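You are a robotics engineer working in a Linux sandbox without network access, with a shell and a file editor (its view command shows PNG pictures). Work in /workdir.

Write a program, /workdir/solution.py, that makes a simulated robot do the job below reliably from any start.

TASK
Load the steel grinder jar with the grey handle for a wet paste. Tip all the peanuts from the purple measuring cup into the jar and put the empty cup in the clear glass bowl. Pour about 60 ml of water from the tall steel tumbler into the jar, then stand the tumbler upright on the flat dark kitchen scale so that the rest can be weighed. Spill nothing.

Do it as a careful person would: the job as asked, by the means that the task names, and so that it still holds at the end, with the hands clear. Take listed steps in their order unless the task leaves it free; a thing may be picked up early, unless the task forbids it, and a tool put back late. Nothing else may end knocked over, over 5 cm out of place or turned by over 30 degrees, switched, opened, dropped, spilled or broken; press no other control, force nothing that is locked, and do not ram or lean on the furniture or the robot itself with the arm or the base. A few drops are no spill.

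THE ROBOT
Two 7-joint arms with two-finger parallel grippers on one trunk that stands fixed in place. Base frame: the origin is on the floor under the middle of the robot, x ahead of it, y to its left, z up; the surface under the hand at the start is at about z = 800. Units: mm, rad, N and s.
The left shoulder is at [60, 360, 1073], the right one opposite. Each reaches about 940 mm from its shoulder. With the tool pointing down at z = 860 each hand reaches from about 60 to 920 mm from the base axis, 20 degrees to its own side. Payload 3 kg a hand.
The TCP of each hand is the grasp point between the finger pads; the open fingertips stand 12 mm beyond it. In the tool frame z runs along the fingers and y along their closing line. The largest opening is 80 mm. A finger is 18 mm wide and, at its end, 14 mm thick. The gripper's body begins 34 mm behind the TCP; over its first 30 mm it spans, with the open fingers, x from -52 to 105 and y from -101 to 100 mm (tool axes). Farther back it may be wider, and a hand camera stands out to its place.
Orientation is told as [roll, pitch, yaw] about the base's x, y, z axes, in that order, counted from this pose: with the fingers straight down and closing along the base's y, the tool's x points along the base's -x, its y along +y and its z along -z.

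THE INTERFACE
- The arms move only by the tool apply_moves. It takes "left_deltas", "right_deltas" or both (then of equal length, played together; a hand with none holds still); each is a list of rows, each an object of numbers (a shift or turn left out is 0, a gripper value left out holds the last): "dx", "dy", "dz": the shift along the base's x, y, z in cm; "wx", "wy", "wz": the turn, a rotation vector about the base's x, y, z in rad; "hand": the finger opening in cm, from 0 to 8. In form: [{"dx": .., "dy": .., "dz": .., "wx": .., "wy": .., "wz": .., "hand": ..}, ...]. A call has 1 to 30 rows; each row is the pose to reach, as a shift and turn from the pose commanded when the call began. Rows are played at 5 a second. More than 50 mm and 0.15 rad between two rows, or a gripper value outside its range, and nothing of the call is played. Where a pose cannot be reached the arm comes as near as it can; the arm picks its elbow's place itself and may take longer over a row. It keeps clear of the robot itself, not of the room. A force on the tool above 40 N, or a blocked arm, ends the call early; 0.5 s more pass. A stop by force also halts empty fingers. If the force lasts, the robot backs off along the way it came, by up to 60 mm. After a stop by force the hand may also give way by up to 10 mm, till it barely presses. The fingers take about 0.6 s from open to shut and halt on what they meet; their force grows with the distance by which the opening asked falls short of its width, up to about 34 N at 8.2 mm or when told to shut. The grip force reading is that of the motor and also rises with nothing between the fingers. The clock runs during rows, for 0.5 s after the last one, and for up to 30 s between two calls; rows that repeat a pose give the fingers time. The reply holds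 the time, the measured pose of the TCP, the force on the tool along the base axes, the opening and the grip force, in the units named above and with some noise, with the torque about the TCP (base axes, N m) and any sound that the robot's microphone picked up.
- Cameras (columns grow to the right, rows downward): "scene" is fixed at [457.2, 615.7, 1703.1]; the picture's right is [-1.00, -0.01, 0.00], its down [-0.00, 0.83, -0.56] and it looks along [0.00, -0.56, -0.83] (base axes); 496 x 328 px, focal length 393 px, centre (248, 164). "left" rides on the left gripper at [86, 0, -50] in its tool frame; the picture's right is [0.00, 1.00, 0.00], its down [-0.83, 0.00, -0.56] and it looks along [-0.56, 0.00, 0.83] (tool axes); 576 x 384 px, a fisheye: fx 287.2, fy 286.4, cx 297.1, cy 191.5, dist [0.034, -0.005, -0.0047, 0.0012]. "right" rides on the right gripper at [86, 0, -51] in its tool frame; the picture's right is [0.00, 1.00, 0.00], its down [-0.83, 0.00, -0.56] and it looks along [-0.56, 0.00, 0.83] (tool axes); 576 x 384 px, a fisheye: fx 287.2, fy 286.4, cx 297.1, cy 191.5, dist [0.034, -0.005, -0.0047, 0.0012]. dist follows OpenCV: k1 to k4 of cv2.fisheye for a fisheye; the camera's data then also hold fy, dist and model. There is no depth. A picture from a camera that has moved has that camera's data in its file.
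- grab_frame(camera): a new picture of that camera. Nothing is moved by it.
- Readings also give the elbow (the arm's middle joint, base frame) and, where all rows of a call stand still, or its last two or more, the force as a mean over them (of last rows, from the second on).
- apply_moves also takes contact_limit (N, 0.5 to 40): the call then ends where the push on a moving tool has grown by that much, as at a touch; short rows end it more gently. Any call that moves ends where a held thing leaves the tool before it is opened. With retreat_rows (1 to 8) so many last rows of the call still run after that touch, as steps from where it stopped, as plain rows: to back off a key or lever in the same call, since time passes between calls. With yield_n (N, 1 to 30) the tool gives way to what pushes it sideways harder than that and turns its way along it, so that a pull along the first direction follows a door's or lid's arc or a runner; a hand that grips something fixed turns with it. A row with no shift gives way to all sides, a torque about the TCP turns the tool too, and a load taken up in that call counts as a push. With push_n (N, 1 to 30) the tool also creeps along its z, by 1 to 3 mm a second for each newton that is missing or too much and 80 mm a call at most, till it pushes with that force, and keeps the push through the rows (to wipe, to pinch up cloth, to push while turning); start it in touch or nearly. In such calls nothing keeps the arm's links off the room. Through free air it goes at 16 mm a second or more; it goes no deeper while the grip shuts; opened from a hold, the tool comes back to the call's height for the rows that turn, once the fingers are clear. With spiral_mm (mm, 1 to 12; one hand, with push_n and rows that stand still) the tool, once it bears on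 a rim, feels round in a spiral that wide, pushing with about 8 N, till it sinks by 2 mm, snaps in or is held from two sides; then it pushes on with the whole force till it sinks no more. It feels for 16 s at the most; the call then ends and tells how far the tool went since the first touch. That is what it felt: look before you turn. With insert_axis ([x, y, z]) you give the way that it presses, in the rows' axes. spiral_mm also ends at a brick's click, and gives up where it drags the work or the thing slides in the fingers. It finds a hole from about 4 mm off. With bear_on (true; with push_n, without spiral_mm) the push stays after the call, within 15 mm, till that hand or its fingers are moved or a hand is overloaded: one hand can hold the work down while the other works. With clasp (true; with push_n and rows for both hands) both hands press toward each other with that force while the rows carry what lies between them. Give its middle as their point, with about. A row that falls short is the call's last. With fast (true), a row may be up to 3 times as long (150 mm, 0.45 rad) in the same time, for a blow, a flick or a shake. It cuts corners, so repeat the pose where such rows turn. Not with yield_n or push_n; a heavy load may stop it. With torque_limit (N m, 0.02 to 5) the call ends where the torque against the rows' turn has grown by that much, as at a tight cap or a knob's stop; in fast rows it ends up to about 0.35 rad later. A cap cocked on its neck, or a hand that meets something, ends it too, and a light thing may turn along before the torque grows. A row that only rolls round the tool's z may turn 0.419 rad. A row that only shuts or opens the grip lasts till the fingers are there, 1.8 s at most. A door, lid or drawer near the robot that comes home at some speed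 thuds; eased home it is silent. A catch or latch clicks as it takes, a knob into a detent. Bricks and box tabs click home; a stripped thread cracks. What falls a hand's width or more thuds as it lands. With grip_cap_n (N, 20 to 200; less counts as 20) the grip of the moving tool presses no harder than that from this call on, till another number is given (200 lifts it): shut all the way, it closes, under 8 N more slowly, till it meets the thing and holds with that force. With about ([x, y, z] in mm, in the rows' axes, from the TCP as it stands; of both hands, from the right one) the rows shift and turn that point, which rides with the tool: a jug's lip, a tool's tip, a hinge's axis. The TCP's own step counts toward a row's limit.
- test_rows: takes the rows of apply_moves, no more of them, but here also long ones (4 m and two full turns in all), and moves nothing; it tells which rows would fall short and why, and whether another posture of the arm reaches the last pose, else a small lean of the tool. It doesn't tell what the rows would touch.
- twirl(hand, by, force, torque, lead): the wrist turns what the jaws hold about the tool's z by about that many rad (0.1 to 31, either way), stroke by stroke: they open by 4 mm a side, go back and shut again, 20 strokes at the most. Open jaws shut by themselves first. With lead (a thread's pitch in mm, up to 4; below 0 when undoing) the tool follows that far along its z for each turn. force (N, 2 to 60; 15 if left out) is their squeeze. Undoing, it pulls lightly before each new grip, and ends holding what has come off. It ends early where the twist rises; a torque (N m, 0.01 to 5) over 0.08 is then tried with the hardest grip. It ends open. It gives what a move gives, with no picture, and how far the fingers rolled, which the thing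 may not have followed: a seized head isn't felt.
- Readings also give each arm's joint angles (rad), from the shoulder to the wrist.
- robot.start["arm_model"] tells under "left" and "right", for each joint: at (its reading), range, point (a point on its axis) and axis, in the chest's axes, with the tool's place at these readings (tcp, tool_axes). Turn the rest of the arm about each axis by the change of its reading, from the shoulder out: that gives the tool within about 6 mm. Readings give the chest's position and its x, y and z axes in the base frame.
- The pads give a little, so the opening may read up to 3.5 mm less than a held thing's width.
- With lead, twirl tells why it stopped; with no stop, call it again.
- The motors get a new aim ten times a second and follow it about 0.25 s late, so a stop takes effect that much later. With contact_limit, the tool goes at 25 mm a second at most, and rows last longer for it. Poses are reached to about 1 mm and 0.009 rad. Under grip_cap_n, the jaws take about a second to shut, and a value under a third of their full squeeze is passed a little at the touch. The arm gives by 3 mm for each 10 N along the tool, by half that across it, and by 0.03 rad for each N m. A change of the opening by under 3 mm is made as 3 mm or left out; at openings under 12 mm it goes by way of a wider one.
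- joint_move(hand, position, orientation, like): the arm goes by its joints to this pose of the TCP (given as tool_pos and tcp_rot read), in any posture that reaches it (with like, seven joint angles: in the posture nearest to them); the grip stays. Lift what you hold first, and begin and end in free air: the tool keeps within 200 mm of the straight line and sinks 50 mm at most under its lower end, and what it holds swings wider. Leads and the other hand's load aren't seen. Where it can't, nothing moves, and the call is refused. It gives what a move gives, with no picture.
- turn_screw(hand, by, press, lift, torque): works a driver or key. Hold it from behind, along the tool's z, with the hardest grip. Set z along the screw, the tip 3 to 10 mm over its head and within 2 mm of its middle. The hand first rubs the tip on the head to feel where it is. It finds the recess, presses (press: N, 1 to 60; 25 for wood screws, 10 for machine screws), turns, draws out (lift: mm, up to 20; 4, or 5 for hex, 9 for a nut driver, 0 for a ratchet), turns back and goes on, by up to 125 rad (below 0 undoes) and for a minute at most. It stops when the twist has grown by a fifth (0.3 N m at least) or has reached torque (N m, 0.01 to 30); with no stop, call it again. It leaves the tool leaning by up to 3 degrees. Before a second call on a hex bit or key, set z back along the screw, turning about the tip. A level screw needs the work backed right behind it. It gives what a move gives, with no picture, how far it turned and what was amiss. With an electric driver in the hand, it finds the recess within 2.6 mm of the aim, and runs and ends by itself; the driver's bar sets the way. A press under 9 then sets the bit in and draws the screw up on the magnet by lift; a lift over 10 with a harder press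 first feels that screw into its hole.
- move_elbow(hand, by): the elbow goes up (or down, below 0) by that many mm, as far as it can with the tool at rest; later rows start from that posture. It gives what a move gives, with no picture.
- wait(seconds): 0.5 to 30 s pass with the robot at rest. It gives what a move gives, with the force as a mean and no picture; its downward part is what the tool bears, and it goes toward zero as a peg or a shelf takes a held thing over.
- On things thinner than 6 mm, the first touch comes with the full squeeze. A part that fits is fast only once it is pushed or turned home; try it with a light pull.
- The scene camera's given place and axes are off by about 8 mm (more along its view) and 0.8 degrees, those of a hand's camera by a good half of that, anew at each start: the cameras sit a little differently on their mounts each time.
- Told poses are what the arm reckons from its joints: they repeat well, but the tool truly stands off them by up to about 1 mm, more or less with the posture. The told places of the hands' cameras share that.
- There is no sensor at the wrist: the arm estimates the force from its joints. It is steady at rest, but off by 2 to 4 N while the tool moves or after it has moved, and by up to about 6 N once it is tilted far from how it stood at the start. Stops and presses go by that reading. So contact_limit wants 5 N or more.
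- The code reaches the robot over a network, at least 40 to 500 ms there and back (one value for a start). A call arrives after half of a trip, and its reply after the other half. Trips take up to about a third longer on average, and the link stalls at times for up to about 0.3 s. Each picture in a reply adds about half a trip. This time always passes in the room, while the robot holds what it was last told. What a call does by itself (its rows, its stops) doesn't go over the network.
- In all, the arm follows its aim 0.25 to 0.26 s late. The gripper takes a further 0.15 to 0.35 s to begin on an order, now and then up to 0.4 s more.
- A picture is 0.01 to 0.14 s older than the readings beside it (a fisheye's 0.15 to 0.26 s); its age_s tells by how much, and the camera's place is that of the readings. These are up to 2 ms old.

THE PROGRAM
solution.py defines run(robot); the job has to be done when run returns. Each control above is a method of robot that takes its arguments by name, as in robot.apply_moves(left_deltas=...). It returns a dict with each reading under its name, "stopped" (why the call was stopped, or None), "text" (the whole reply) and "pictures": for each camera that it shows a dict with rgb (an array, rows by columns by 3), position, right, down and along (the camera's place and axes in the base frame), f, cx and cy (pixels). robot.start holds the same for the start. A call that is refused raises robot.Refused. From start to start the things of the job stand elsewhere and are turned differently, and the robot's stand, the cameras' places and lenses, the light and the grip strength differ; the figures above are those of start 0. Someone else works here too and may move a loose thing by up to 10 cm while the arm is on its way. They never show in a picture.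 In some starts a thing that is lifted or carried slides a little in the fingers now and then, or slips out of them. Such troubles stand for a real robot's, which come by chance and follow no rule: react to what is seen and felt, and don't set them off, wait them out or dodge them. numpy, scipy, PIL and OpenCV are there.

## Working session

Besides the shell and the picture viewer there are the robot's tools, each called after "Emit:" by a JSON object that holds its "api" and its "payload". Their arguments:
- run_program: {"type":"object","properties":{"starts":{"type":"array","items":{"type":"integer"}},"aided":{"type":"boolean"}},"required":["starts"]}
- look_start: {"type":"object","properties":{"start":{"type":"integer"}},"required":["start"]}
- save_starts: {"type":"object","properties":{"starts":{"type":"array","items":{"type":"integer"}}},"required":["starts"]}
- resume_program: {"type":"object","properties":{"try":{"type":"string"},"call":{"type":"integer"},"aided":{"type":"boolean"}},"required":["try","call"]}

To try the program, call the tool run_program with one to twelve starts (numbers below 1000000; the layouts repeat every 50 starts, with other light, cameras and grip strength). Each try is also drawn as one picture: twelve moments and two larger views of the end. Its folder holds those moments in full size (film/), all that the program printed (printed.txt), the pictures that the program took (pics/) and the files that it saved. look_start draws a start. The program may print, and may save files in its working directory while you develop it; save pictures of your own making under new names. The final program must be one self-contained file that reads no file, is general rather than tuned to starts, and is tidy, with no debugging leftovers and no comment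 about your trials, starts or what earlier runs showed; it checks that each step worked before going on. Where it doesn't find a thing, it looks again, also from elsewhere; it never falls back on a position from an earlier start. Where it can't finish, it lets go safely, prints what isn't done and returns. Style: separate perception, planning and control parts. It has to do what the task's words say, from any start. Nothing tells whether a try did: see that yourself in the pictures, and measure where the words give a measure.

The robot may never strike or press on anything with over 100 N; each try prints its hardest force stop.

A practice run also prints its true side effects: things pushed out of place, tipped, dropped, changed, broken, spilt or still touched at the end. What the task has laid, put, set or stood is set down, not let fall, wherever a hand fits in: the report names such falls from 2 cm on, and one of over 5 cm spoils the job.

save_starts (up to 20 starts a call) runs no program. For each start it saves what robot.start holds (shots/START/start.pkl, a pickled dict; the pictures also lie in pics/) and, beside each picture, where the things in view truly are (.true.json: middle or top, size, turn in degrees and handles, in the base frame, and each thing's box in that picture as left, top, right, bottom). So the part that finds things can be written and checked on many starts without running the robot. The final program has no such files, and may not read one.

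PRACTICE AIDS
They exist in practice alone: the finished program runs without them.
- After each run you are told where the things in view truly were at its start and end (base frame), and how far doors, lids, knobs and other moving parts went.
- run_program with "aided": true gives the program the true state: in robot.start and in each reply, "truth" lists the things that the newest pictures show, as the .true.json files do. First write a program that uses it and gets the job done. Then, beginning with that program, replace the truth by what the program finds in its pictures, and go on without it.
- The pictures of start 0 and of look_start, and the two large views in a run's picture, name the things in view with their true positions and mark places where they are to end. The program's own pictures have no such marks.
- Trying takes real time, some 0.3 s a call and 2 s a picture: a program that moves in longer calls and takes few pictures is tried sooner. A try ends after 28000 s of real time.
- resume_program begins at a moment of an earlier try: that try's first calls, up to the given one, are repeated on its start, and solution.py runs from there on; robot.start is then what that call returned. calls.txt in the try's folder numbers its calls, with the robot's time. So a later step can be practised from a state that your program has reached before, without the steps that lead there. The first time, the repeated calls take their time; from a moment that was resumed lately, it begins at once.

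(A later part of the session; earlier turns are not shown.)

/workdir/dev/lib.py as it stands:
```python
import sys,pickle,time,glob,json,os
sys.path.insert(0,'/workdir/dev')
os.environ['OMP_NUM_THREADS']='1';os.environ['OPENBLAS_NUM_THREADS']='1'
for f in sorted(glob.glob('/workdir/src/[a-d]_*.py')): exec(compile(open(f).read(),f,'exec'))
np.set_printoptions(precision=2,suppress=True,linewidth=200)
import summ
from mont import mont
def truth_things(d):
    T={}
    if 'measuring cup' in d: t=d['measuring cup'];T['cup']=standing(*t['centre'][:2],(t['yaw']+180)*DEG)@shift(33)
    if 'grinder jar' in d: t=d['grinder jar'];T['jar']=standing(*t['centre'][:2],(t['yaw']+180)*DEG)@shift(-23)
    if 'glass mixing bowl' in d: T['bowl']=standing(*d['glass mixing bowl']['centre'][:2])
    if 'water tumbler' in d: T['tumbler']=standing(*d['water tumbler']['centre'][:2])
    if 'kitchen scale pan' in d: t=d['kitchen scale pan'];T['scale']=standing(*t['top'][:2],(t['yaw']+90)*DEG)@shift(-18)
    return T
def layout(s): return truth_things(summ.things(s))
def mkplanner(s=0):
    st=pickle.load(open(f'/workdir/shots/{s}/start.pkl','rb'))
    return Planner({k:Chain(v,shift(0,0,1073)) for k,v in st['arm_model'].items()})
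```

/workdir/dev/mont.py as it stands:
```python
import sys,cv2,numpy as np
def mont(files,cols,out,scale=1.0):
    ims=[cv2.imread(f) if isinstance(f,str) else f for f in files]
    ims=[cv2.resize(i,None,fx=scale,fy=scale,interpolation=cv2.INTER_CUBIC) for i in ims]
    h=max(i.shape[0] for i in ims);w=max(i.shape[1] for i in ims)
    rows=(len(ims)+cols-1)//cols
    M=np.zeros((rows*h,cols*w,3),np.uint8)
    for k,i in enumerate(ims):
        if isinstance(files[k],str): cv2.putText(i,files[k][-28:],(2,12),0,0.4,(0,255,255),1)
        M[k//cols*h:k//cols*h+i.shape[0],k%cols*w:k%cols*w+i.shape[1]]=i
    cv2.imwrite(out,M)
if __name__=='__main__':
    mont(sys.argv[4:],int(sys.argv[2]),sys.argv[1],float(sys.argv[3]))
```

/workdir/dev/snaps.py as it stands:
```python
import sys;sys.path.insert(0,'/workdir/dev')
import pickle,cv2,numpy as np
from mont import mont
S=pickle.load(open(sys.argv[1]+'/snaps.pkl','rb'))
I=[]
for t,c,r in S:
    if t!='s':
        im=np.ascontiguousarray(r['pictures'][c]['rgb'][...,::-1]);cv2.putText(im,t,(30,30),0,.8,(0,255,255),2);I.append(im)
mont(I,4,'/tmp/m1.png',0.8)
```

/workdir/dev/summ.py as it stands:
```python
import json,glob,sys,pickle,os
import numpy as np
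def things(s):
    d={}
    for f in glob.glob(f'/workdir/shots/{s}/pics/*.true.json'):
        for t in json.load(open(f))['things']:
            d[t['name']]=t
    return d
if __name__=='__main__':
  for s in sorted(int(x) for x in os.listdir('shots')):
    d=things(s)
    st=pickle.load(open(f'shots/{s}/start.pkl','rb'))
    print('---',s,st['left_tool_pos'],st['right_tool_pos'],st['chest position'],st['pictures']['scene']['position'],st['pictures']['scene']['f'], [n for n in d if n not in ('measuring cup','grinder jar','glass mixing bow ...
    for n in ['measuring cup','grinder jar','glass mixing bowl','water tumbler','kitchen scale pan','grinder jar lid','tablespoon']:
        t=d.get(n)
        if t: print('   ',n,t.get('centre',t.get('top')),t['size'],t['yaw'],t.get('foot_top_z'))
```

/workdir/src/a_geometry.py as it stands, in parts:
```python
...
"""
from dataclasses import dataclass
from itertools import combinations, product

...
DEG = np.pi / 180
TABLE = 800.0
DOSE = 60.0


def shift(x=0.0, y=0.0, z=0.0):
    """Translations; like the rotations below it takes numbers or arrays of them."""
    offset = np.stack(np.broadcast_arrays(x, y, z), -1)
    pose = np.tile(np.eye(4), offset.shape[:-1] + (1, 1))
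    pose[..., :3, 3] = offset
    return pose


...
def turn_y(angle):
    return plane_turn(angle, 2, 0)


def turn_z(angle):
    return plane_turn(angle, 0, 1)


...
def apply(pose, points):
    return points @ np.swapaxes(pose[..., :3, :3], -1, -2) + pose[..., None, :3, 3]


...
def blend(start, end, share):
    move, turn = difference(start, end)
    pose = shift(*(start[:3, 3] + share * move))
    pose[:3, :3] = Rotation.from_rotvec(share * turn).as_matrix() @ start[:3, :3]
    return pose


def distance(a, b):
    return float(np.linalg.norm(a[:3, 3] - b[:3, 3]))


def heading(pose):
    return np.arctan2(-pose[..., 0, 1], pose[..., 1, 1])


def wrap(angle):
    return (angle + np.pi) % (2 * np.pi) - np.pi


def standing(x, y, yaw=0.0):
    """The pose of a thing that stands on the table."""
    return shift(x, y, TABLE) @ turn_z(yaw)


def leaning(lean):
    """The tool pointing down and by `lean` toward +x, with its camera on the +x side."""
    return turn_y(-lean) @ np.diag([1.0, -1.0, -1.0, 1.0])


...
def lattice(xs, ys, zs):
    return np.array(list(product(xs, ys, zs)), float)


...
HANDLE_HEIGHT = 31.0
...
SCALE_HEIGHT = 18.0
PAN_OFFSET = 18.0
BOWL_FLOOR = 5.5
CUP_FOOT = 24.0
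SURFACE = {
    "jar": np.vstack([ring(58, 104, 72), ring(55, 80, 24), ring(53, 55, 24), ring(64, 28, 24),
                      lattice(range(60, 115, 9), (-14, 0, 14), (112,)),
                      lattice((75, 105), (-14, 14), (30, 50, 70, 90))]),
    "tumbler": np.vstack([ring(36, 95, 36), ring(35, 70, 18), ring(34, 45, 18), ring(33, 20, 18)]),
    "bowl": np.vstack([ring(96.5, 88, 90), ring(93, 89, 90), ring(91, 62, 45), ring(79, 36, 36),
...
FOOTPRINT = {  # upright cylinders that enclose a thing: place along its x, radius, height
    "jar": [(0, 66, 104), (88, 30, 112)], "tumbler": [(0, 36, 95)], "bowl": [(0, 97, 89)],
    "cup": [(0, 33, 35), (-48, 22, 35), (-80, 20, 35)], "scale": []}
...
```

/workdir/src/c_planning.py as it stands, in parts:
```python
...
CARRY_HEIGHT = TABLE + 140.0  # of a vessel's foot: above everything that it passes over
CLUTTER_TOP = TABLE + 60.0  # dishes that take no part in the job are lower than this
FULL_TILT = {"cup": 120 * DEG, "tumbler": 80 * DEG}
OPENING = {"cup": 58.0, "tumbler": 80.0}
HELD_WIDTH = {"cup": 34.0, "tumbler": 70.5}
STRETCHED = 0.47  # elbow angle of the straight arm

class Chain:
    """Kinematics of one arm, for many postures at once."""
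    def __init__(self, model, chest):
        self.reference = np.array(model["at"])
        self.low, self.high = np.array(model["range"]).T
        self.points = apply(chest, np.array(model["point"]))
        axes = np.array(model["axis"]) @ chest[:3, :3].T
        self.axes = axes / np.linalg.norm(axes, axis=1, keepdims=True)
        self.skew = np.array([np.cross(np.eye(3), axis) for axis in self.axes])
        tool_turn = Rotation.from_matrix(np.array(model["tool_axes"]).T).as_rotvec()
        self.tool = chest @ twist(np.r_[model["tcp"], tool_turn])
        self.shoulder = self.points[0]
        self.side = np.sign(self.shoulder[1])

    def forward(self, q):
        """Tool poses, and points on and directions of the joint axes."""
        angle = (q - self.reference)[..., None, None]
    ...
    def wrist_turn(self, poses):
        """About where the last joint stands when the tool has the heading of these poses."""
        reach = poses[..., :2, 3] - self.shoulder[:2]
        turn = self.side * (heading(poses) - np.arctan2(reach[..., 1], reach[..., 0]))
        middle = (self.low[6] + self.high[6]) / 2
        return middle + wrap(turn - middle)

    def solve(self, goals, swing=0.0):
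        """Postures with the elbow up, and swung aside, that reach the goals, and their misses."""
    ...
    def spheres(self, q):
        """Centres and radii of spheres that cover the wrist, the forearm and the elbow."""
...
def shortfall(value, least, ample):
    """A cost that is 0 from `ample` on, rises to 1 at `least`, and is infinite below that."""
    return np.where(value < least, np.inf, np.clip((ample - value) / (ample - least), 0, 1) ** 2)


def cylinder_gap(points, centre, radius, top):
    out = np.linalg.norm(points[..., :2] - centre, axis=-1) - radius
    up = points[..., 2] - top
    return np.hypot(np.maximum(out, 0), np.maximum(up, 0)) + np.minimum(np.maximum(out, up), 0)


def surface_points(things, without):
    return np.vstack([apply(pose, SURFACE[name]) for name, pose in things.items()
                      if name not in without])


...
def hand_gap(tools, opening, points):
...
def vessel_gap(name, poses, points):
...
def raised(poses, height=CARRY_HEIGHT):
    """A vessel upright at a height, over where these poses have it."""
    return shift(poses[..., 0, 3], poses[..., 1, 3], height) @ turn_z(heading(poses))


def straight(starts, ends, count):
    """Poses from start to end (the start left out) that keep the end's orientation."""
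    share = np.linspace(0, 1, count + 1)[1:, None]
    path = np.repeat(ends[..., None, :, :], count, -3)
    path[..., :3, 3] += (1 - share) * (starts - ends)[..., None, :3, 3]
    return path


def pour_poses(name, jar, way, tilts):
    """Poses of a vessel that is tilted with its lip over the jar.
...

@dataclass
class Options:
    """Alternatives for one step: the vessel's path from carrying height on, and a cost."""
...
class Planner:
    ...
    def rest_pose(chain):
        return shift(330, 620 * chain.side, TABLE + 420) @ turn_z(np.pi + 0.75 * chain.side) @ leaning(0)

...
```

View /tmp/m1.png

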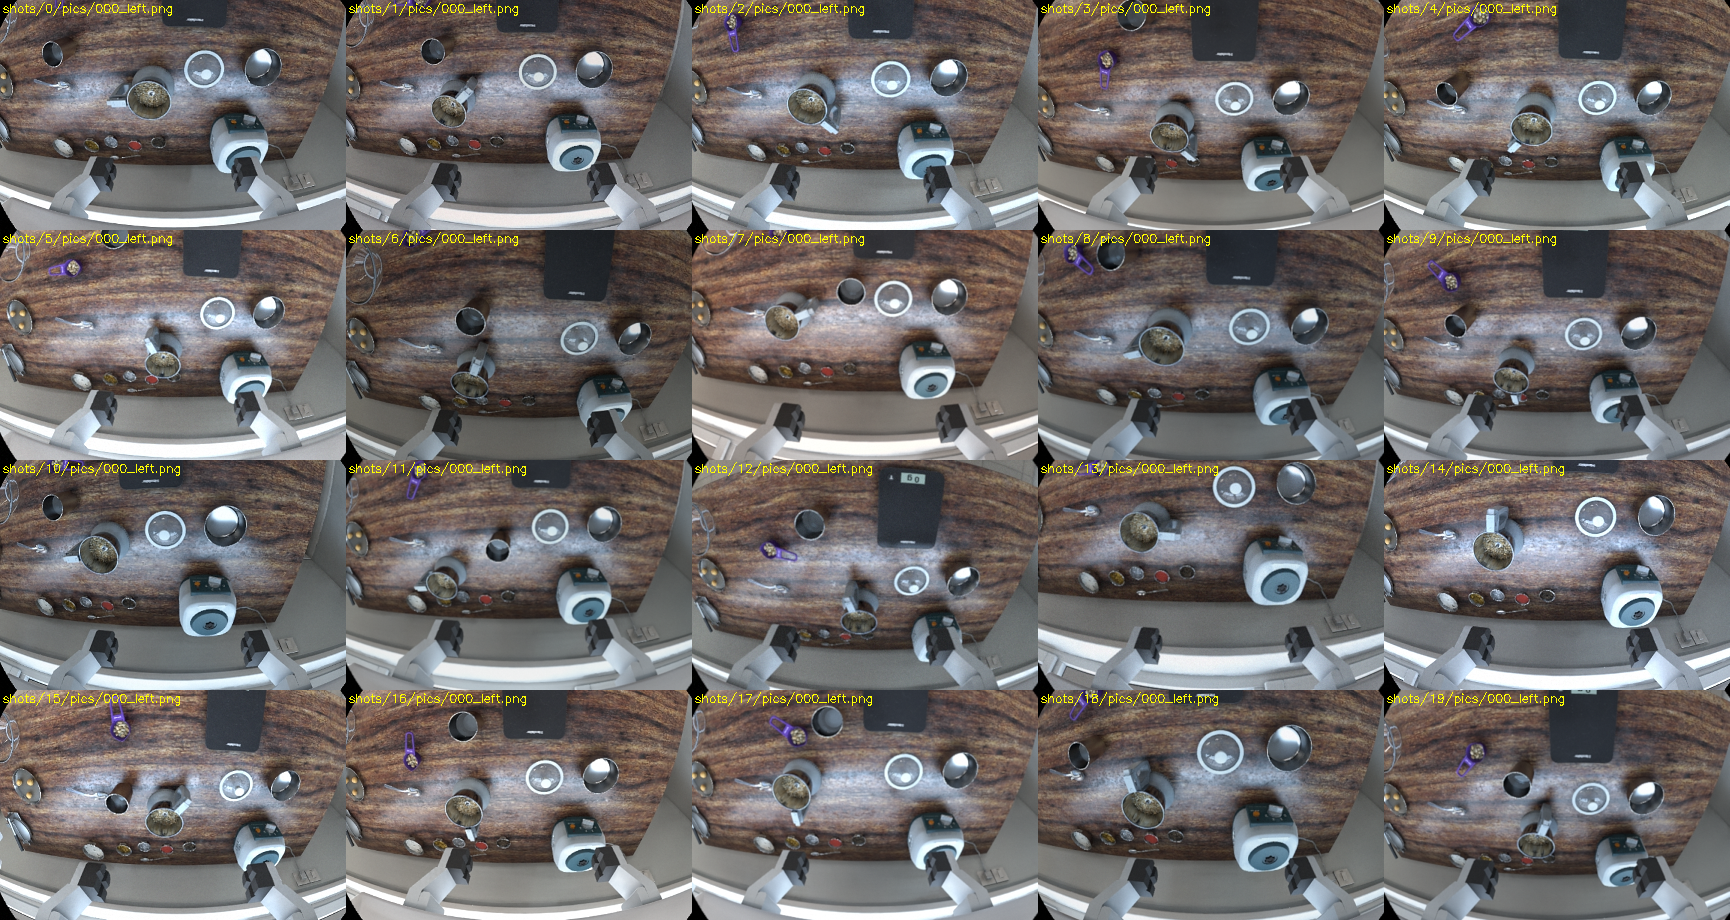

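```bash
cd /workdir && python3 - <<'EOF'
import re
s=open('src/c_planning.py').read()
i=s.index('@dataclass\nclass Options'); head=s[:i]
head=head.replace('''CLUTTER_TOP = TABLE + 60.0  # dishes that take no part in the job are lower than this
FULL_TILT = {"cup": 120 * DEG, "tumbler": 80 * DEG}
OPENING = {"cup": 58.0, "tumbler": 80.0}
HELD_WIDTH = {"cup": 34.0, "tumbler": 70.5}
''','''DISH_TOP = TABLE + 60.0  # the arm stays over dishes that take no part in the job,
APPLIANCE_TOP = TABLE + 195.0  # and over the appliances at the back of the counter
FULL_TILT = {"cup": 120 * DEG, "tumbler": 80 * DEG}
REGRASP_COST = 3.0
''')
tail='''@dataclass(eq=False)
class Grip:
    pose: np.ndarray  # of the tool, in the vessel's frame
    width: float  # of the vessel between the pads
    cost: float = 0.0
    pours: bool = True  # the others only serve to turn the vessel on the table

    @property
    def opening(self):
        return min(80.0, self.width + 22)


@dataclass
class Options:
    """Alternatives for one step: the vessel's path from carrying height on, and a cost."""
    paths: np.ndarray
    costs: np.ndarray
    ways: np.ndarray

    def best(self, count=None, costs=None):
        costs = self.costs if costs is None else costs
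        keep = np.argsort(costs)[:np.isfinite(costs).sum()][:count]
        return Options(self.paths[keep], self.costs[keep], self.ways[keep])


@dataclass
class Route:
    """How a held vessel is brought to a step, and the step itself."""
    cost: float
    transit: np.ndarray
    path: np.ndarray
    way: np.ndarray
    posture: np.ndarray  # at the end of the transit


@dataclass
class Pick:
    cost: float
    side: str
    vessel: np.ndarray
    grip: Grip
    posture: np.ndarray  # with the hand at carrying height over the vessel


def handle_grip(lean, back, cost, pours):
    pose = shift(-back, 0, HANDLE_HEIGHT - 1) @ leaning(lean * DEG)
    return Grip(pose, np.interp(back, (26, 97), (38, 30)), cost, pours)


def body_grip(lean, yaw):
    pose = shift(z=27) @ turn_z(yaw * DEG) @ leaning(lean * DEG)
    return Grip(pose, 57.0, 0.3 + abs(np.sin(yaw * DEG)), False)


GRIPS = {
    "cup": [handle_grip(lean, back, cost, True) for lean, back, cost in
            [(44, 56, 0), (44, 76, 0.5), (35, 58, 0.1), (35, 76, 0.5), (27, 78, 0.8)]]
    + [handle_grip(lean, back, back / 100, False) for lean, back in product((18, 4, -10), (46, 78))]
    + [body_grip(lean, yaw) for lean, yaw in product((25, 5), (-20, 0, 20, 160, 180, 200))],
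    "tumbler": [Grip(shift(-2, 0, 83) @ leaning(33 * DEG), 70.5)]}


def pour_options(name, grip, things):
    ways = lattice(np.arange(0, 360, 15) * DEG, np.arange(-40, 41, 20) * DEG, [0])
    tilts = np.linspace(0, FULL_TILT[name], 13)
    points = surface_points(things, [name, "scale"])
    costs = np.full(len(ways), np.inf)
    for extra in (0, 8, 16):
        todo = np.flatnonzero(costs > extra / 12)
        trial = ways[todo] * [1, 1, 0] + [0, 0, extra]
        poses = pour_poses(name, things["jar"], trial, tilts)
        cost = (extra / 12 + shortfall(vessel_gap(name, poses, points).min(1), 5.5, 7.5)
                + 1.5 * shortfall(hand_gap(poses @ grip.pose, grip.width, points).min(1), 5, 16))
        better = cost < costs[todo]
        costs[todo[better]], ways[todo[better]] = cost[better], trial[better]
    costs += (ways[:, 1] / {"cup": 40 * DEG, "tumbler": 20 * DEG}[name]) ** 2
    poses = pour_poses(name, things["jar"], ways, tilts)
    return Options(np.concatenate([raised(poses[:, :1]), poses], 1), costs, ways).best()


def set_down_options(name, grip, things, ends, costs):
    """Options that lower a vessel straight down to one of the given poses."""
    tops = raised(ends)
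    above = shift(z=CARRY_HEIGHT - ends[:, 2, 3]) @ ends
    halfway = np.array([blend(top, end, 0.5) for top, end in zip(tops, above)]).reshape(-1, 4, 4)
    paths = np.concatenate([np.stack([tops, halfway, above], 1), straight(above, ends, 5)], 1)
    gaps = hand_gap(paths[:, -3:] @ grip.pose, grip.opening, surface_points(things, [name])).min(1)
    return Options(paths, costs + 1.5 * shortfall(gaps, 4, 16), ends).best()


def goal_options(name, grip, things):
    """The tumbler stands on the pan; the cup is set into the bowl on the front of its foot."""
    yaws = np.arange(0, 360, 15) * DEG
    if name == "tumbler":
        pan = things["scale"] @ shift(PAN_OFFSET, 0, SCALE_HEIGHT)
        return set_down_options(name, grip, things, pan @ turn_z(yaws), np.zeros(len(yaws)))
    yaw, dip = lattice(yaws, np.arange(18, 43, 4) * DEG, [0]).T[:2]
    ends = things["bowl"] @ turn_z(yaw) @ shift(43, 0, BOWL_FLOOR) @ turn_y(dip) @ shift(-CUP_FOOT)
    return set_down_options(name, grip, things, ends, 0.5 * (dip / (30 * DEG)) ** 2)


def table_places(name, things):
    """Poses, turned any way, that are clear of the other things at the vessel's own place."""
    yaws = turn_z(np.arange(0, 360, 20) * DEG)
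    places = np.concatenate([things[name] @ shift(-back) @ yaws @ shift(ahead)
                             for back, ahead in ((0, 0), (34, 34), (50, 0))])
    own = apply(places, SURFACE[name])
    others = surface_points(things, [name])
    gaps = np.linalg.norm(own[:, :, None, :2] - others[:, :2], axis=-1).min((1, 2))
    toward_edge = places[:, 0, 3] < min(things[name][0, 3] - 1, TABLE_FRONT)
    return places[(gaps > 15) & ~toward_edge]


class Planner:
    """Weighs whole motions by playing them on the arm model, among things that stand still."""

    def __init__(self, chains, things):
        self.chains, self.things = chains, dict(things)
        self.resting = {side: chain.spheres(chain.rest[None]) for side, chain in chains.items()}
        self.options = cache(lambda step, name, grip: step(name, grip, self.things))
        self.shortlist = cache(self.shortlist)

    def arm_gap(self, side, q):
        """The least gap between the arm's links and the room or the rest of the robot."""
        centres, radii = self.chains[side].spheres(q)
        from_jar = centres[..., :2] - self.things["jar"][:2, 3]
        outside = np.stack([35 - from_jar[..., 0], 180 - np.abs(from_jar[..., 1]),
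                            centres[..., 2] - APPLIANCE_TOP])
        gaps = np.minimum(centres[..., 2] - DISH_TOP, np.linalg.norm(np.maximum(outside, 0), axis=0))
        for name, pose in self.things.items():
            for x, radius, height in FOOTPRINT[name]:
                middle = pose[:2, 3] + x * pose[:2, 0]
                gaps = np.minimum(gaps, cylinder_gap(centres, middle, radius, TABLE + height))
        for other, chain in self.chains.items():
            column = cylinder_gap(centres, chain.shoulder[:2], 110, chain.shoulder[2] + 60)
            gaps[:, :6] = np.minimum(gaps, column)[:, :6]
            if other != side:
                others, sizes = self.resting[other]
                apart = np.linalg.norm(centres[:, :, None] - others[:, None], axis=-1) - sizes - 30
                gaps = np.minimum(gaps, apart.min(2))
        return (gaps - radii).min(1)

    def play(self, side, q, tools, slack=1.0):
        """Follow a tool path from each posture; gives the last postures and the costs."""
        chain = self.chains[side]
        q = np.array(np.broadcast_to(q, (len(tools), 7)))
        worst, travel = np.zeros(len(q)), np.zeros(len(q))
        for goals in tools.swapaxes(0, 1):
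            live = np.flatnonzero(np.isfinite(worst))
            if not len(live):
                break
            new = q[live]
            for _ in range(3):
                new, miss = chain.step(new, goals[live])
            jump = np.abs(new - q[live])
            margin = np.minimum(new - chain.low, chain.high - new).min(1)
            cost = (shortfall(-miss, -3, -2) + shortfall(-jump[:, :6].max(1), -0.6, -0.25)
                    + 2 * shortfall(margin, 0.02 + 0.08 * slack, 0.35)
                    + 2 * shortfall(new[:, 3] - STRETCHED, 0.1 + 0.2 * slack, 0.75)
                    + 2 * shortfall(self.arm_gap(side, new), 8 * slack, 50))
            worst[live] = np.maximum(worst[live], cost)
            travel[live] += np.linalg.norm(jump, axis=1)
            q[live] = new
        return q, worst + 0.1 * travel

    def fresh_starts(self, side, tools):
        """The best posture from which to follow each tool path, and the cost of doing so."""
        swings = np.repeat([0.0, 0.6, -0.6], len(tools))
        paths = np.concatenate([tools] * 3)
        postures, miss = self.chains[side].solve(paths[:, 0], swings)
        costs = np.where(miss < 1, 0.2 * np.abs(swings), np.inf)
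        costs[miss < 1] += self.play(side, postures[miss < 1], paths[miss < 1], 0.5)[1]
        best = costs.reshape(3, -1).argmin(0) * len(tools) + np.arange(len(tools))
        return postures[best], costs[best]

    def shortlist(self, side, step, name, grip):
        """The options of a step that suit an arm best, and what the best costs at the least."""
        options = self.options(step, name, grip)
        if not len(options.costs):
            return options, np.inf
        costs = options.costs + self.fresh_starts(side, options.paths @ grip.pose)[1]
        return options.best(30, costs), costs.min()

    def transits(self, side, q, start, ends, grip, detour):
        """Upright carries; with a detour the vessel is turned at an easy distance from the shoulder."""
        chain = self.chains[side]
        here, there = start[:2, 3] - chain.shoulder[:2], ends[:, :2, 3] - chain.shoulder[:2]
        sweep = wrap(np.arctan2(there[:, 1], there[:, 0]) - np.arctan2(here[1], here[0]))
        expected = sweep + chain.side * (chain.wrist_turn(ends @ grip.pose) - q[6])
        turn = expected + wrap(heading(ends) - heading(start) - expected)
        share = np.linspace(0, 1, 21)[1:]
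        middle = (here + there) / 2
        if detour:
            middle *= 540 / np.linalg.norm(middle, axis=1, keepdims=True)
        knots = (0, 0.25, 0.75, 1) if detour else (0, 0.5, 0.5, 1)
        weights = [np.interp(share, knots, w)[:, None] for w in ((1, 0, 0, 0), (0, 1, 1, 0), (0, 0, 0, 1))]
        place = (chain.shoulder[:2] + weights[0] * here + weights[1] * middle[:, None]
                 + weights[2] * there[:, None])
        turned = np.interp(share, knots, (0, 0.05, 0.95, 1)) if detour else share
        return (shift(place[..., 0], place[..., 1], CARRY_HEIGHT)
                @ turn_z(heading(start) + turn[:, None] * turned))

    def route(self, side, q, start, grip, options, slack=1.0):
        """The best route to one of the options for a vessel at carrying height, if there is one."""
        if not len(options.costs):
            return None
        transits = np.concatenate([self.transits(side, q, start, options.paths[:, 0], grip, detour)
                                   for detour in (False, True)])
        which = np.tile(np.arange(len(options.costs)), 2)
        postures, costs = self.play(side, q, transits @ grip.pose, slack)
        costs += options.costs[which] + np.repeat([0, 0.2], len(options.costs))
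        live = np.isfinite(costs)
        costs[live] += self.play(side, postures[live], options.paths[which[live], 1:] @ grip.pose, slack)[1]
        k = costs.argmin()
        if not np.isfinite(costs[k]):
            return None
        return Route(costs[k], transits[k], options.paths[which[k]], options.ways[which[k]], postures[k])

    def picks(self, name, places, grips):
        """The feasible ways to pick a vessel up from any of these places."""
        if name == "tumbler":
            places = (places[:, None] @ turn_z(np.arange(0, 360, 15) * DEG)).reshape(-1, 4, 4)
        descents = np.concatenate([raised(places)[:, None], straight(raised(places), places, 5)], 1)
        points = surface_points(self.things, [name])
        found = []
        for grip in grips:
            tools = descents @ grip.pose
            costs = grip.cost + 3 * shortfall(hand_gap(tools[:, 2:], grip.opening, points).min(1), 4, 20)
            clear = np.flatnonzero(np.isfinite(costs))
            for side in self.chains if len(clear) else ():
                found += [Pick(costs[k] + cost, side, places[k], grip, posture)
                          for k, posture, cost in zip(clear, *self.fresh_starts(side, tools[clear]))
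                          if np.isfinite(cost)]
        return sorted(found, key=lambda pick: pick.cost)

    def useful_picks(self, name, places, steps, count):
        """Picks after which the first of the steps can be done, priced with all the steps."""
        def price(pick, costs):
            return pick.cost + costs[0] + sum(min(cost, REGRASP_COST + 2) for cost in costs[1:])

        def estimate(pick):
            return price(pick, [self.shortlist(pick.side, step, name, pick.grip)[1] for step in steps])

        def rehearsed(pick):
            q, start, costs = pick.posture, raised(pick.vessel), []
            for step in steps:
                options = self.shortlist(pick.side, step, name, pick.grip)[0]
                route = self.route(pick.side, q, start, pick.grip, options)
                costs.append(route.cost if route else np.inf)
                if not route:
                    break
                q, start = route.posture, route.path[0]
            return replace(pick, cost=price(pick, costs))

        grips = [grip for grip in GRIPS[name] if grip.pours]
        picks = map(rehearsed, sorted(self.picks(name, places, grips), key=estimate)[:4 * count])
        feasible = islice((pick for pick in picks if np.isfinite(pick.cost)), count)
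        return sorted(feasible, key=lambda pick: pick.cost)

    def regrasp_places(self, name, steps):
        """Places on the table from which the steps can be done, and what they then cost."""
        picks = self.useful_picks(name, table_places(name, self.things), steps, 16)
        return (np.reshape([pick.vessel for pick in picks], (-1, 4, 4)),
                np.array([pick.cost for pick in picks]))

    def best_pick(self, name, steps):
        """How to take a vessel for the steps that are left, and whether only to turn it first."""
        place = self.things[name][None]
        choices = [(pick.cost, pick, False) for pick in self.useful_picks(name, place, steps, 6)]
        if name == "cup" and (not choices or choices[0][0] > REGRASP_COST + 3):
            places = self.regrasp_places(name, steps)
            for pick in self.picks(name, place, GRIPS[name])[:8]:
                options = set_down_options(name, pick.grip, self.things, *places)
                route = self.route(pick.side, pick.posture, raised(pick.vessel), pick.grip, options)
                if route:
                    choices.append((REGRASP_COST + pick.cost + route.cost, pick, True))
        return min(choices, key=lambda choice: choice[0], default=(np.inf, None, False))[1:]
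'''
head=head.replace('''        self.side = np.sign(self.shoulder[1])
''','''        self.side = np.sign(self.shoulder[1])
        self.rest_pose = shift(330, 620 * self.side, TABLE + 420) @ turn_z(np.pi + 0.75 * self.side) @ leaning(0)
        self.rest = self.solve(self.rest_pose[None])[0][0]
''')
open('src/c_planning.py','w').write(head+tail)
g=open('src/a_geometry.py').read()
g=g.replace('''from dataclasses import dataclass
from itertools import combinations, product''','''from dataclasses import dataclass, replace
from functools import cache
from itertools import combinations, islice, product''').replace('TABLE = 800.0\n','TABLE = 800.0\nTABLE_FRONT = 410.0  # from this x on there surely is a table under a vessel\n')
open('src/a_geometry.py','w').write(g)
l=open('dev/lib.py').read()
l=l[:l.index('def mkplanner')]+'''def mkchains(s=0):
    st=pickle.load(open(f'/workdir/shots/{s}/start.pkl','rb'))
    return {k:Chain(v,shift(0,0,1073)) for k,v in st['arm_model'].items()}
'''
open('dev/lib.py','w').write(l)
EOF
cat > dev/tp.py <<'EOF'
from lib import *
C=mkchains()
def desc(pk):
    g=pk.grip.pose;return '%s L%.0f lean%.0f yaw%.0f c%.1f'%(pk.side,-g[0,3],np.arccos(-g[2,2])/DEG,heading(g@leaning(0))/DEG,pk.cost)
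def sim(T):
    T=dict(T);out=[]
    for name in ('cup','tumbler'):
        steps=[pour_options,goal_options]
        for att in range(4):
            P=Planner(C,T);pk,turn=P.best_pick(name,steps)
            if pk is None: out.append('NOPICK');break
            out.append('| '+desc(pk));q=pk.posture;st=raised(pk.vessel)
            while steps and not turn:
                r=P.route(pk.side,q,st,pk.grip,P.options(steps[0],name,pk.grip),0.3)
                if not r: break
                out.append(('pour%s'%(r.way/[DEG,DEG,1]).round() if steps[0] is pour_options else 'goal')+'%.1f'%r.cost);q=r.posture;st=r.path[0];steps=steps[1:]
            if not steps: break
            r=P.route(pk.side,q,st,pk.grip,set_down_options(name,pk.grip,T,*P.regrasp_places(name,steps)),0.3)
            if not r: out.append('NOTABLE');break
            T[name]=r.way;out.append('table%.1f'%r.cost)
        else: out.append('LOOP')
        if name=='cup': T['cup']=T['bowl']
    return ' '.join(out)
def randlay(rng):
    L=[layout(s) for s in range(20)]
    while True:
        base=L[rng.integers(20)]['scale'];T={'scale':base}
        for n in ('jar','bowl','tumbler','cup'):
            l=L[rng.integers(20)];p=l[n][:2,3]-l['scale'][:2,3]+base[:2,3]+rng.uniform(-20,20,2)
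            T[n]=standing(*p,rng.uniform(0,6.28))
        if rng.random()<.5:
            n=rng.choice(['jar','bowl','tumbler','cup']);a=rng.uniform(0,6.28);T[n]=shift(*(rng.uniform(40,100)*np.array([np.cos(a),np.sin(a)])))@T[n]
        if min(T[n][0,3]-r for n,r in(('cup',30),('tumbler',36),('bowl',60)))<base[0,3]-140: continue
        ok=all(np.linalg.norm(apply(T[a],SURFACE[a])[:,None,:2]-apply(T[b],SURFACE[b])[None,:,:2],axis=-1).min()>25 and distance(T[a],T[b])>90 for a,b in combinations(T,2))
        if ok: return T
if __name__=='__main__':
  for s in range(int(sys.argv[1]),int(sys.argv[2])):
    T=layout(s) if s<20 else randlay(np.random.default_rng(s));t0=time.time()
    print(s,sim(T),'%.0fs'%(time.time()-t0),flush=True)
EOF
(python3 dev/tp.py 0 10 > /tmp/a.txt 2>&1 &  python3 dev/tp.py 10 20 > /tmp/b.txt 2>&1; wait); cat /tmp/a.txt /tmp/b.txt
```

```text
0 | left L78 lean27 yaw-0 c4.8 pour[90. 20.  0.]1.6 goal0.6 | left L2 lean33 yaw-0 c1.7 pour[45.  0.  8.]1.5 goal0.2 5s
1 | left L78 lean27 yaw-0 c5.3 pour[90. 20.  0.]1.0 goal0.6 | left L2 lean33 yaw-0 c1.7 pour[60.  0.  8.]1.5 goal0.2 3s
2 | left L78 lean27 yaw-0 c5.3 pour[90. 20.  0.]1.5 goal1.8 | right L2 lean33 yaw-0 c2.0 pour[120.   0.   8.]1.7 goal0.1 6s
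3 | left L-0 lean5 yaw-0 c0.4 table5.8 | left L76 lean35 yaw-0 c5.6 pour[90. 20.  0.]1.5 goal2.9 | left L2 lean33 yaw-0 c2.1 pour[255.   0.   8.]1.7 goal0.2 13s
4 | left L58 lean35 yaw-0 c7.2 pour[90. 20.  0.]1.0 table2.3 | right L58 lean35 yaw-0 c1.5 goal1.0 | left L2 lean33 yaw-0 c1.7 pour[60.  0.  8.]1.5 goal0.2 13s
5 | left L78 lean27 yaw-0 c6.1 pour[90. 40.  0.]1.6 goal0.6 | left L2 lean33 yaw-0 c3.4 pour[75. 20.  8.]3.0 goal0.2 12s
6 | right L76 lean35 yaw-0 c3.5 pour[285. -40.   0.]1.7 goal0.7 | left L2 lean33 yaw-0 c7.2 pour[60. 20.  8.]5.3 goal0.5 7s
7 | right L76 lean35 yaw-0 c4.0 pour[270. -20.   0.]1.6 goal1.1 | left L2 lean33 yaw-0 c2.3 pour[45.  0.  8.]1.9 goal0.2 6s
8 | left L-0 lean5 yaw180 c0.4 table6.1 | left L76 lean35 yaw-0 c5.8 pour[90. 20.  0.]2.0 goal2.6 | left L2 lean33 yaw-0 c1.7 pour[60.  0.  8.]1.5 goal0.2 12s
9 | left L76 lean35 yaw-0 c3.5 pour[75. 40.  0.]1.5 goal1.0 | left L2 lean33 yaw-0 c3.6 pour[60. 20. 16.]3.1 goal0.2 5s
10 | left L-0 lean5 yaw160 c0.7 table3.2 | left L58 lean35 yaw-0 c2.9 pour[225.  20.   0.]1.5 goal0.8 | left L2 lean33 yaw-0 c1.8 pour[60.  0.  8.]1.6 goal0.2 16s
11 | left L76 lean35 yaw-0 c7.5 pour[75. 40.  0.]3.9 goal2.1 | right L2 lean33 yaw-0 c2.7 pour[300. -20.   8.]2.5 goal0.1 8s
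12 | left L-0 lean5 yaw180 c0.4 table6.9 | left L76 lean44 yaw-0 c6.7 pour[75. 40.  0.]1.4 goal3.2 | left L2 lean33 yaw-0 c5.1 pour[75. 20. 16.]4.2 goal0.4 15s
13 | left L-0 lean5 yaw-0 c0.5 table6.5 | right L78 lean27 yaw-0 c6.1 pour[285. -40.   0.]3.7 goal0.9 | left L2 lean33 yaw-0 c1.8 pour[45.  0.  8.]1.6 goal0.2 28s
14 | right L78 lean27 yaw-0 c6.6 pour[285. -40.   0.]1.9 goal1.4 | left L2 lean33 yaw-0 c1.8 pour[60.  0.  8.]1.6 goal0.2 8s
15 | left L58 lean35 yaw-0 c6.8 pour[90. 20.  0.]1.1 table2.2 | right L78 lean27 yaw-0 c1.6 goal0.7 | left L2 lean33 yaw-0 c1.7 pour[60.  0.  8.]1.4 goal0.2 13s
16 | left L78 lean27 yaw-0 c2.9 pour[90. 20.  0.]1.0 goal0.8 | left L2 lean33 yaw-0 c1.8 pour[60.  0.  8.]1.5 goal0.2 8s
17 | left L78 lean27 yaw-0 c3.0 pour[90. 20.  0.]1.0 goal0.9 | right L2 lean33 yaw-0 c1.6 pour[300.   0.   8.]1.5 goal0.1 7s
18 | left L-0 lean5 yaw-0 c0.4 table3.1 | left L78 lean27 yaw-0 c2.8 pour[90. 20.  0.]1.1 goal0.7 | left L2 lean33 yaw-0 c1.9 pour[60.  0.  8.]1.6 goal0.2 19s
19 | left L58 lean35 yaw-0 c2.5 pour[90. 20.  0.]0.9 goal1.0 | left L2 lean33 yaw-0 c1.8 pour[75.  0.  8.]1.5 goal0.2 8s
```

```bash
cd /workdir && (python3 dev/tp.py 100 160 > /tmp/rand.txt 2>&1 &) ; python3 dev/snaps.py runs/007_start0 && python3 - <<'EOF'
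import pickle,sys,cv2,numpy as np
sys.path.insert(0,'dev');from mont import mont
S=pickle.load(open('runs/007_start0/snaps.pkl','rb'))
print([(i,t) for i,(t,c,r) in enumerate(S)])
I=[]
for i,(t,c,r) in enumerate(S):
    if t in('pre','at','lift','p0','p1') :
        im=np.ascontiguousarray(r['pictures'][c]['rgb'][130:,140:450,::-1]);cv2.putText(im,'%d %s'%(i,t),(3,20),0,.6,(0,255,255),1);I.append(im)
mont(I[:15],5,'/tmp/m1.png',1.2)
EOF
```

```text
[(0, 's'), (1, 's'), (2, 's'), (3, 'pre'), (4, 'at'), (5, 'grip'), (6, 'lift'), (7, 'w'), (8, 'p0'), (9, 'pa'), (10, 'pb'), (11, 'pb'), (12, 'pc'), (13, 'p1'), (14, 'w'), (15, 'p0'), (16, 'pa'), (17, 'pb'), (18, 'pb'), (19, 'pc'), (20, 'p1'), (21, 'w'), (22, 'p0'), (23, 'pa'), (24, 'pb'), (25, 'pb'), (26, 'pc'), (27, 'p1'), (28, 'w'), (29, 'p0'), (30, 'pa'), (31, 'pb'), (32, 'pb'), (33, 'pc'), (34, 'p1'), (35, 'w'), (36, 'p0'), (37, 'pa'), (38, 'pb'), (39, 'pb'), (40, 'pc'), (41, 'p1'), (42, 'w'), (43, 'p0'), (44, 'pa'), (45, 'pb'), (46, 'pb'), (47, 'pc'), (48, 'p1'), (49, 'w')]
```

View /tmp/m1.png

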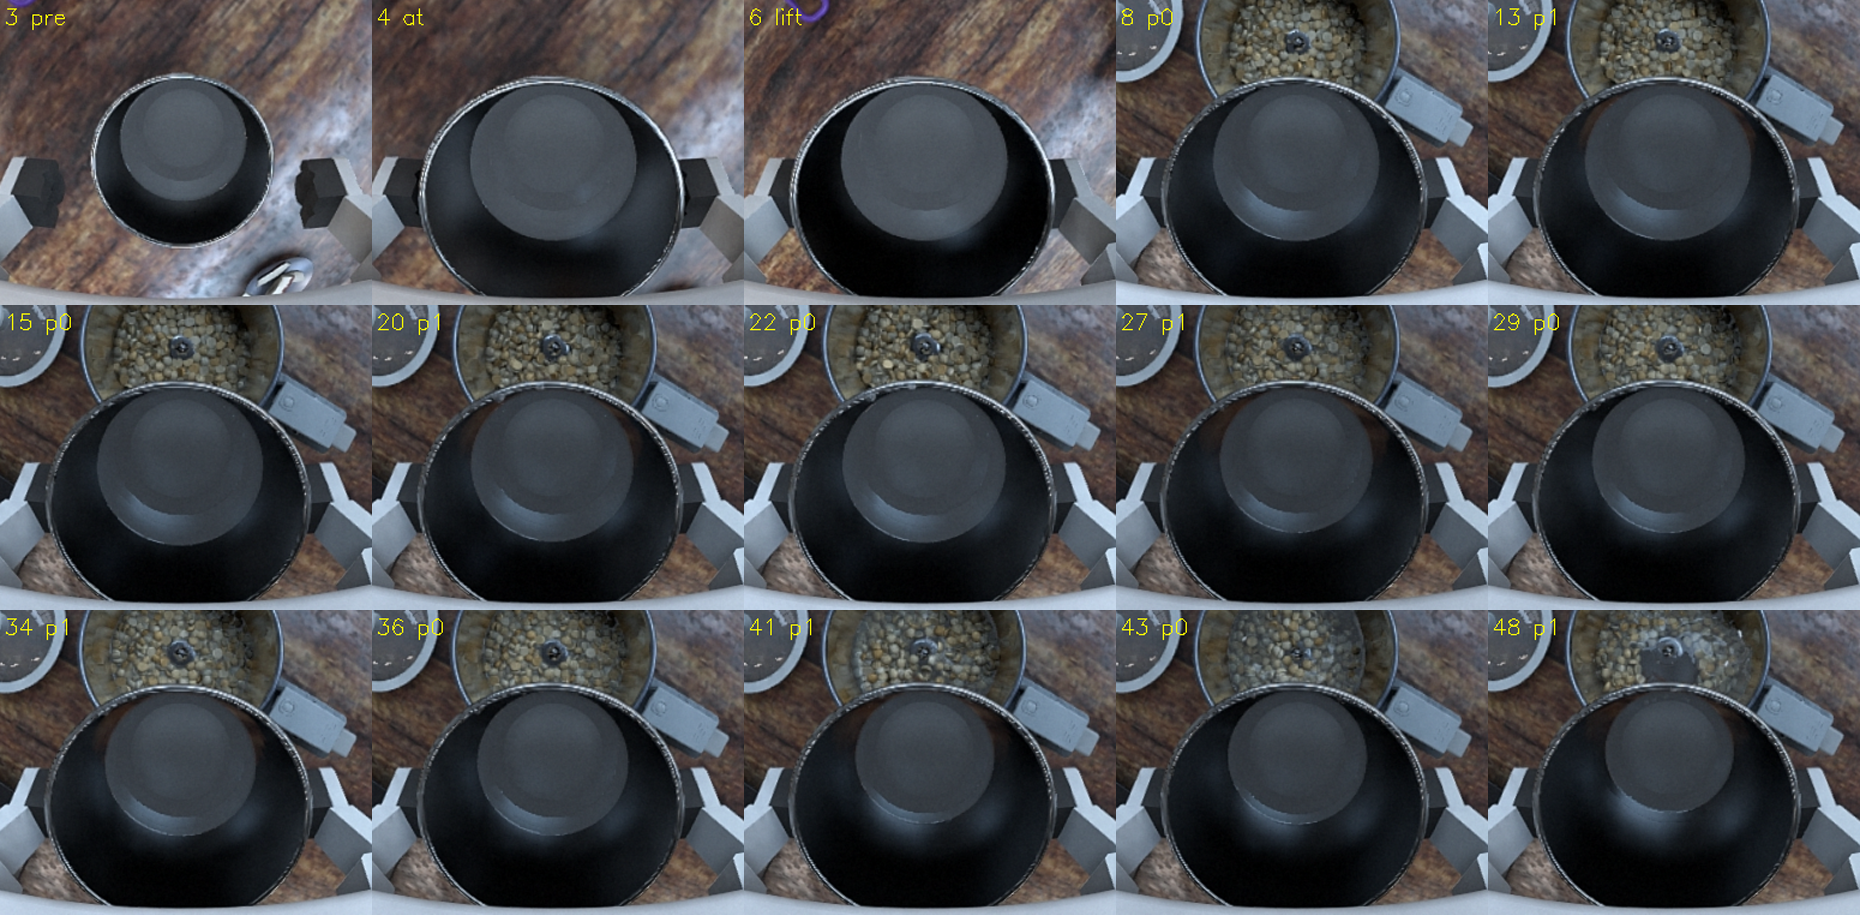

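```bash
cd /workdir && python3 dev/snaps.py runs/008_start0 && python3 - <<'EOF'
import pickle,sys,cv2,numpy as np
sys.path.insert(0,'dev');from mont import mont
S=pickle.load(open('runs/008_start0/snaps.pkl','rb'))
print([(i,t,c) for i,(t,c,r) in enumerate(S)])
print(S[6][2]['truth'][:3])
EOF
```

```text
[(0, 's', 'right'), (1, 's', 'right'), (2, 's', 'right'), (3, 's', 'left'), (4, 's', 'left'), (5, 'pre', 'left'), (6, 'at', 'left'), (7, 'grip', 'left'), (8, 'lift', 'left'), (9, 'p0', 'left'), (10, 't50', 'left'), (11, 't65', 'left'), (12, 't80', 'left'), (13, 't90', 'left'), (14, 't100', 'left'), (15, 't110', 'left'), (16, 't120', 'left'), (17, 't', 'scene'), (18, 'over', 'left'), (19, 'in', 'left'), (20, 'in', 'scene'), (21, 'touch', 'left'), (22, 'rel', 'left'), (23, 'up', 'left')]
[{'name': 'measuring cup', 'centre': [368.0, -65.0, 817.0], 'size': [129.0, 58.0, 35.0], 'yaw': -12.0, 'tilt': 0, 'foot_top_z': [800.0, 835.0]}, {'name': 'grinder jar', 'centre': [699.0, 158.0, 856.0], 'size': [177.0, 131.0, 112.0], 'yaw': 90.0, 'tilt': 0, 'foot_top_z': [800.0, 912.0], 'handles': [[700.0, 78.0, 855.0]]}, {'name': 'glass mixing bowl', 'centre': [373.0, -328.0, 844.0], 'size': [193.0, 193.0, 89.0], 'yaw': 163.0, 'tilt': 0, 'foot_top_z': [800.0, 889.0]}]
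```

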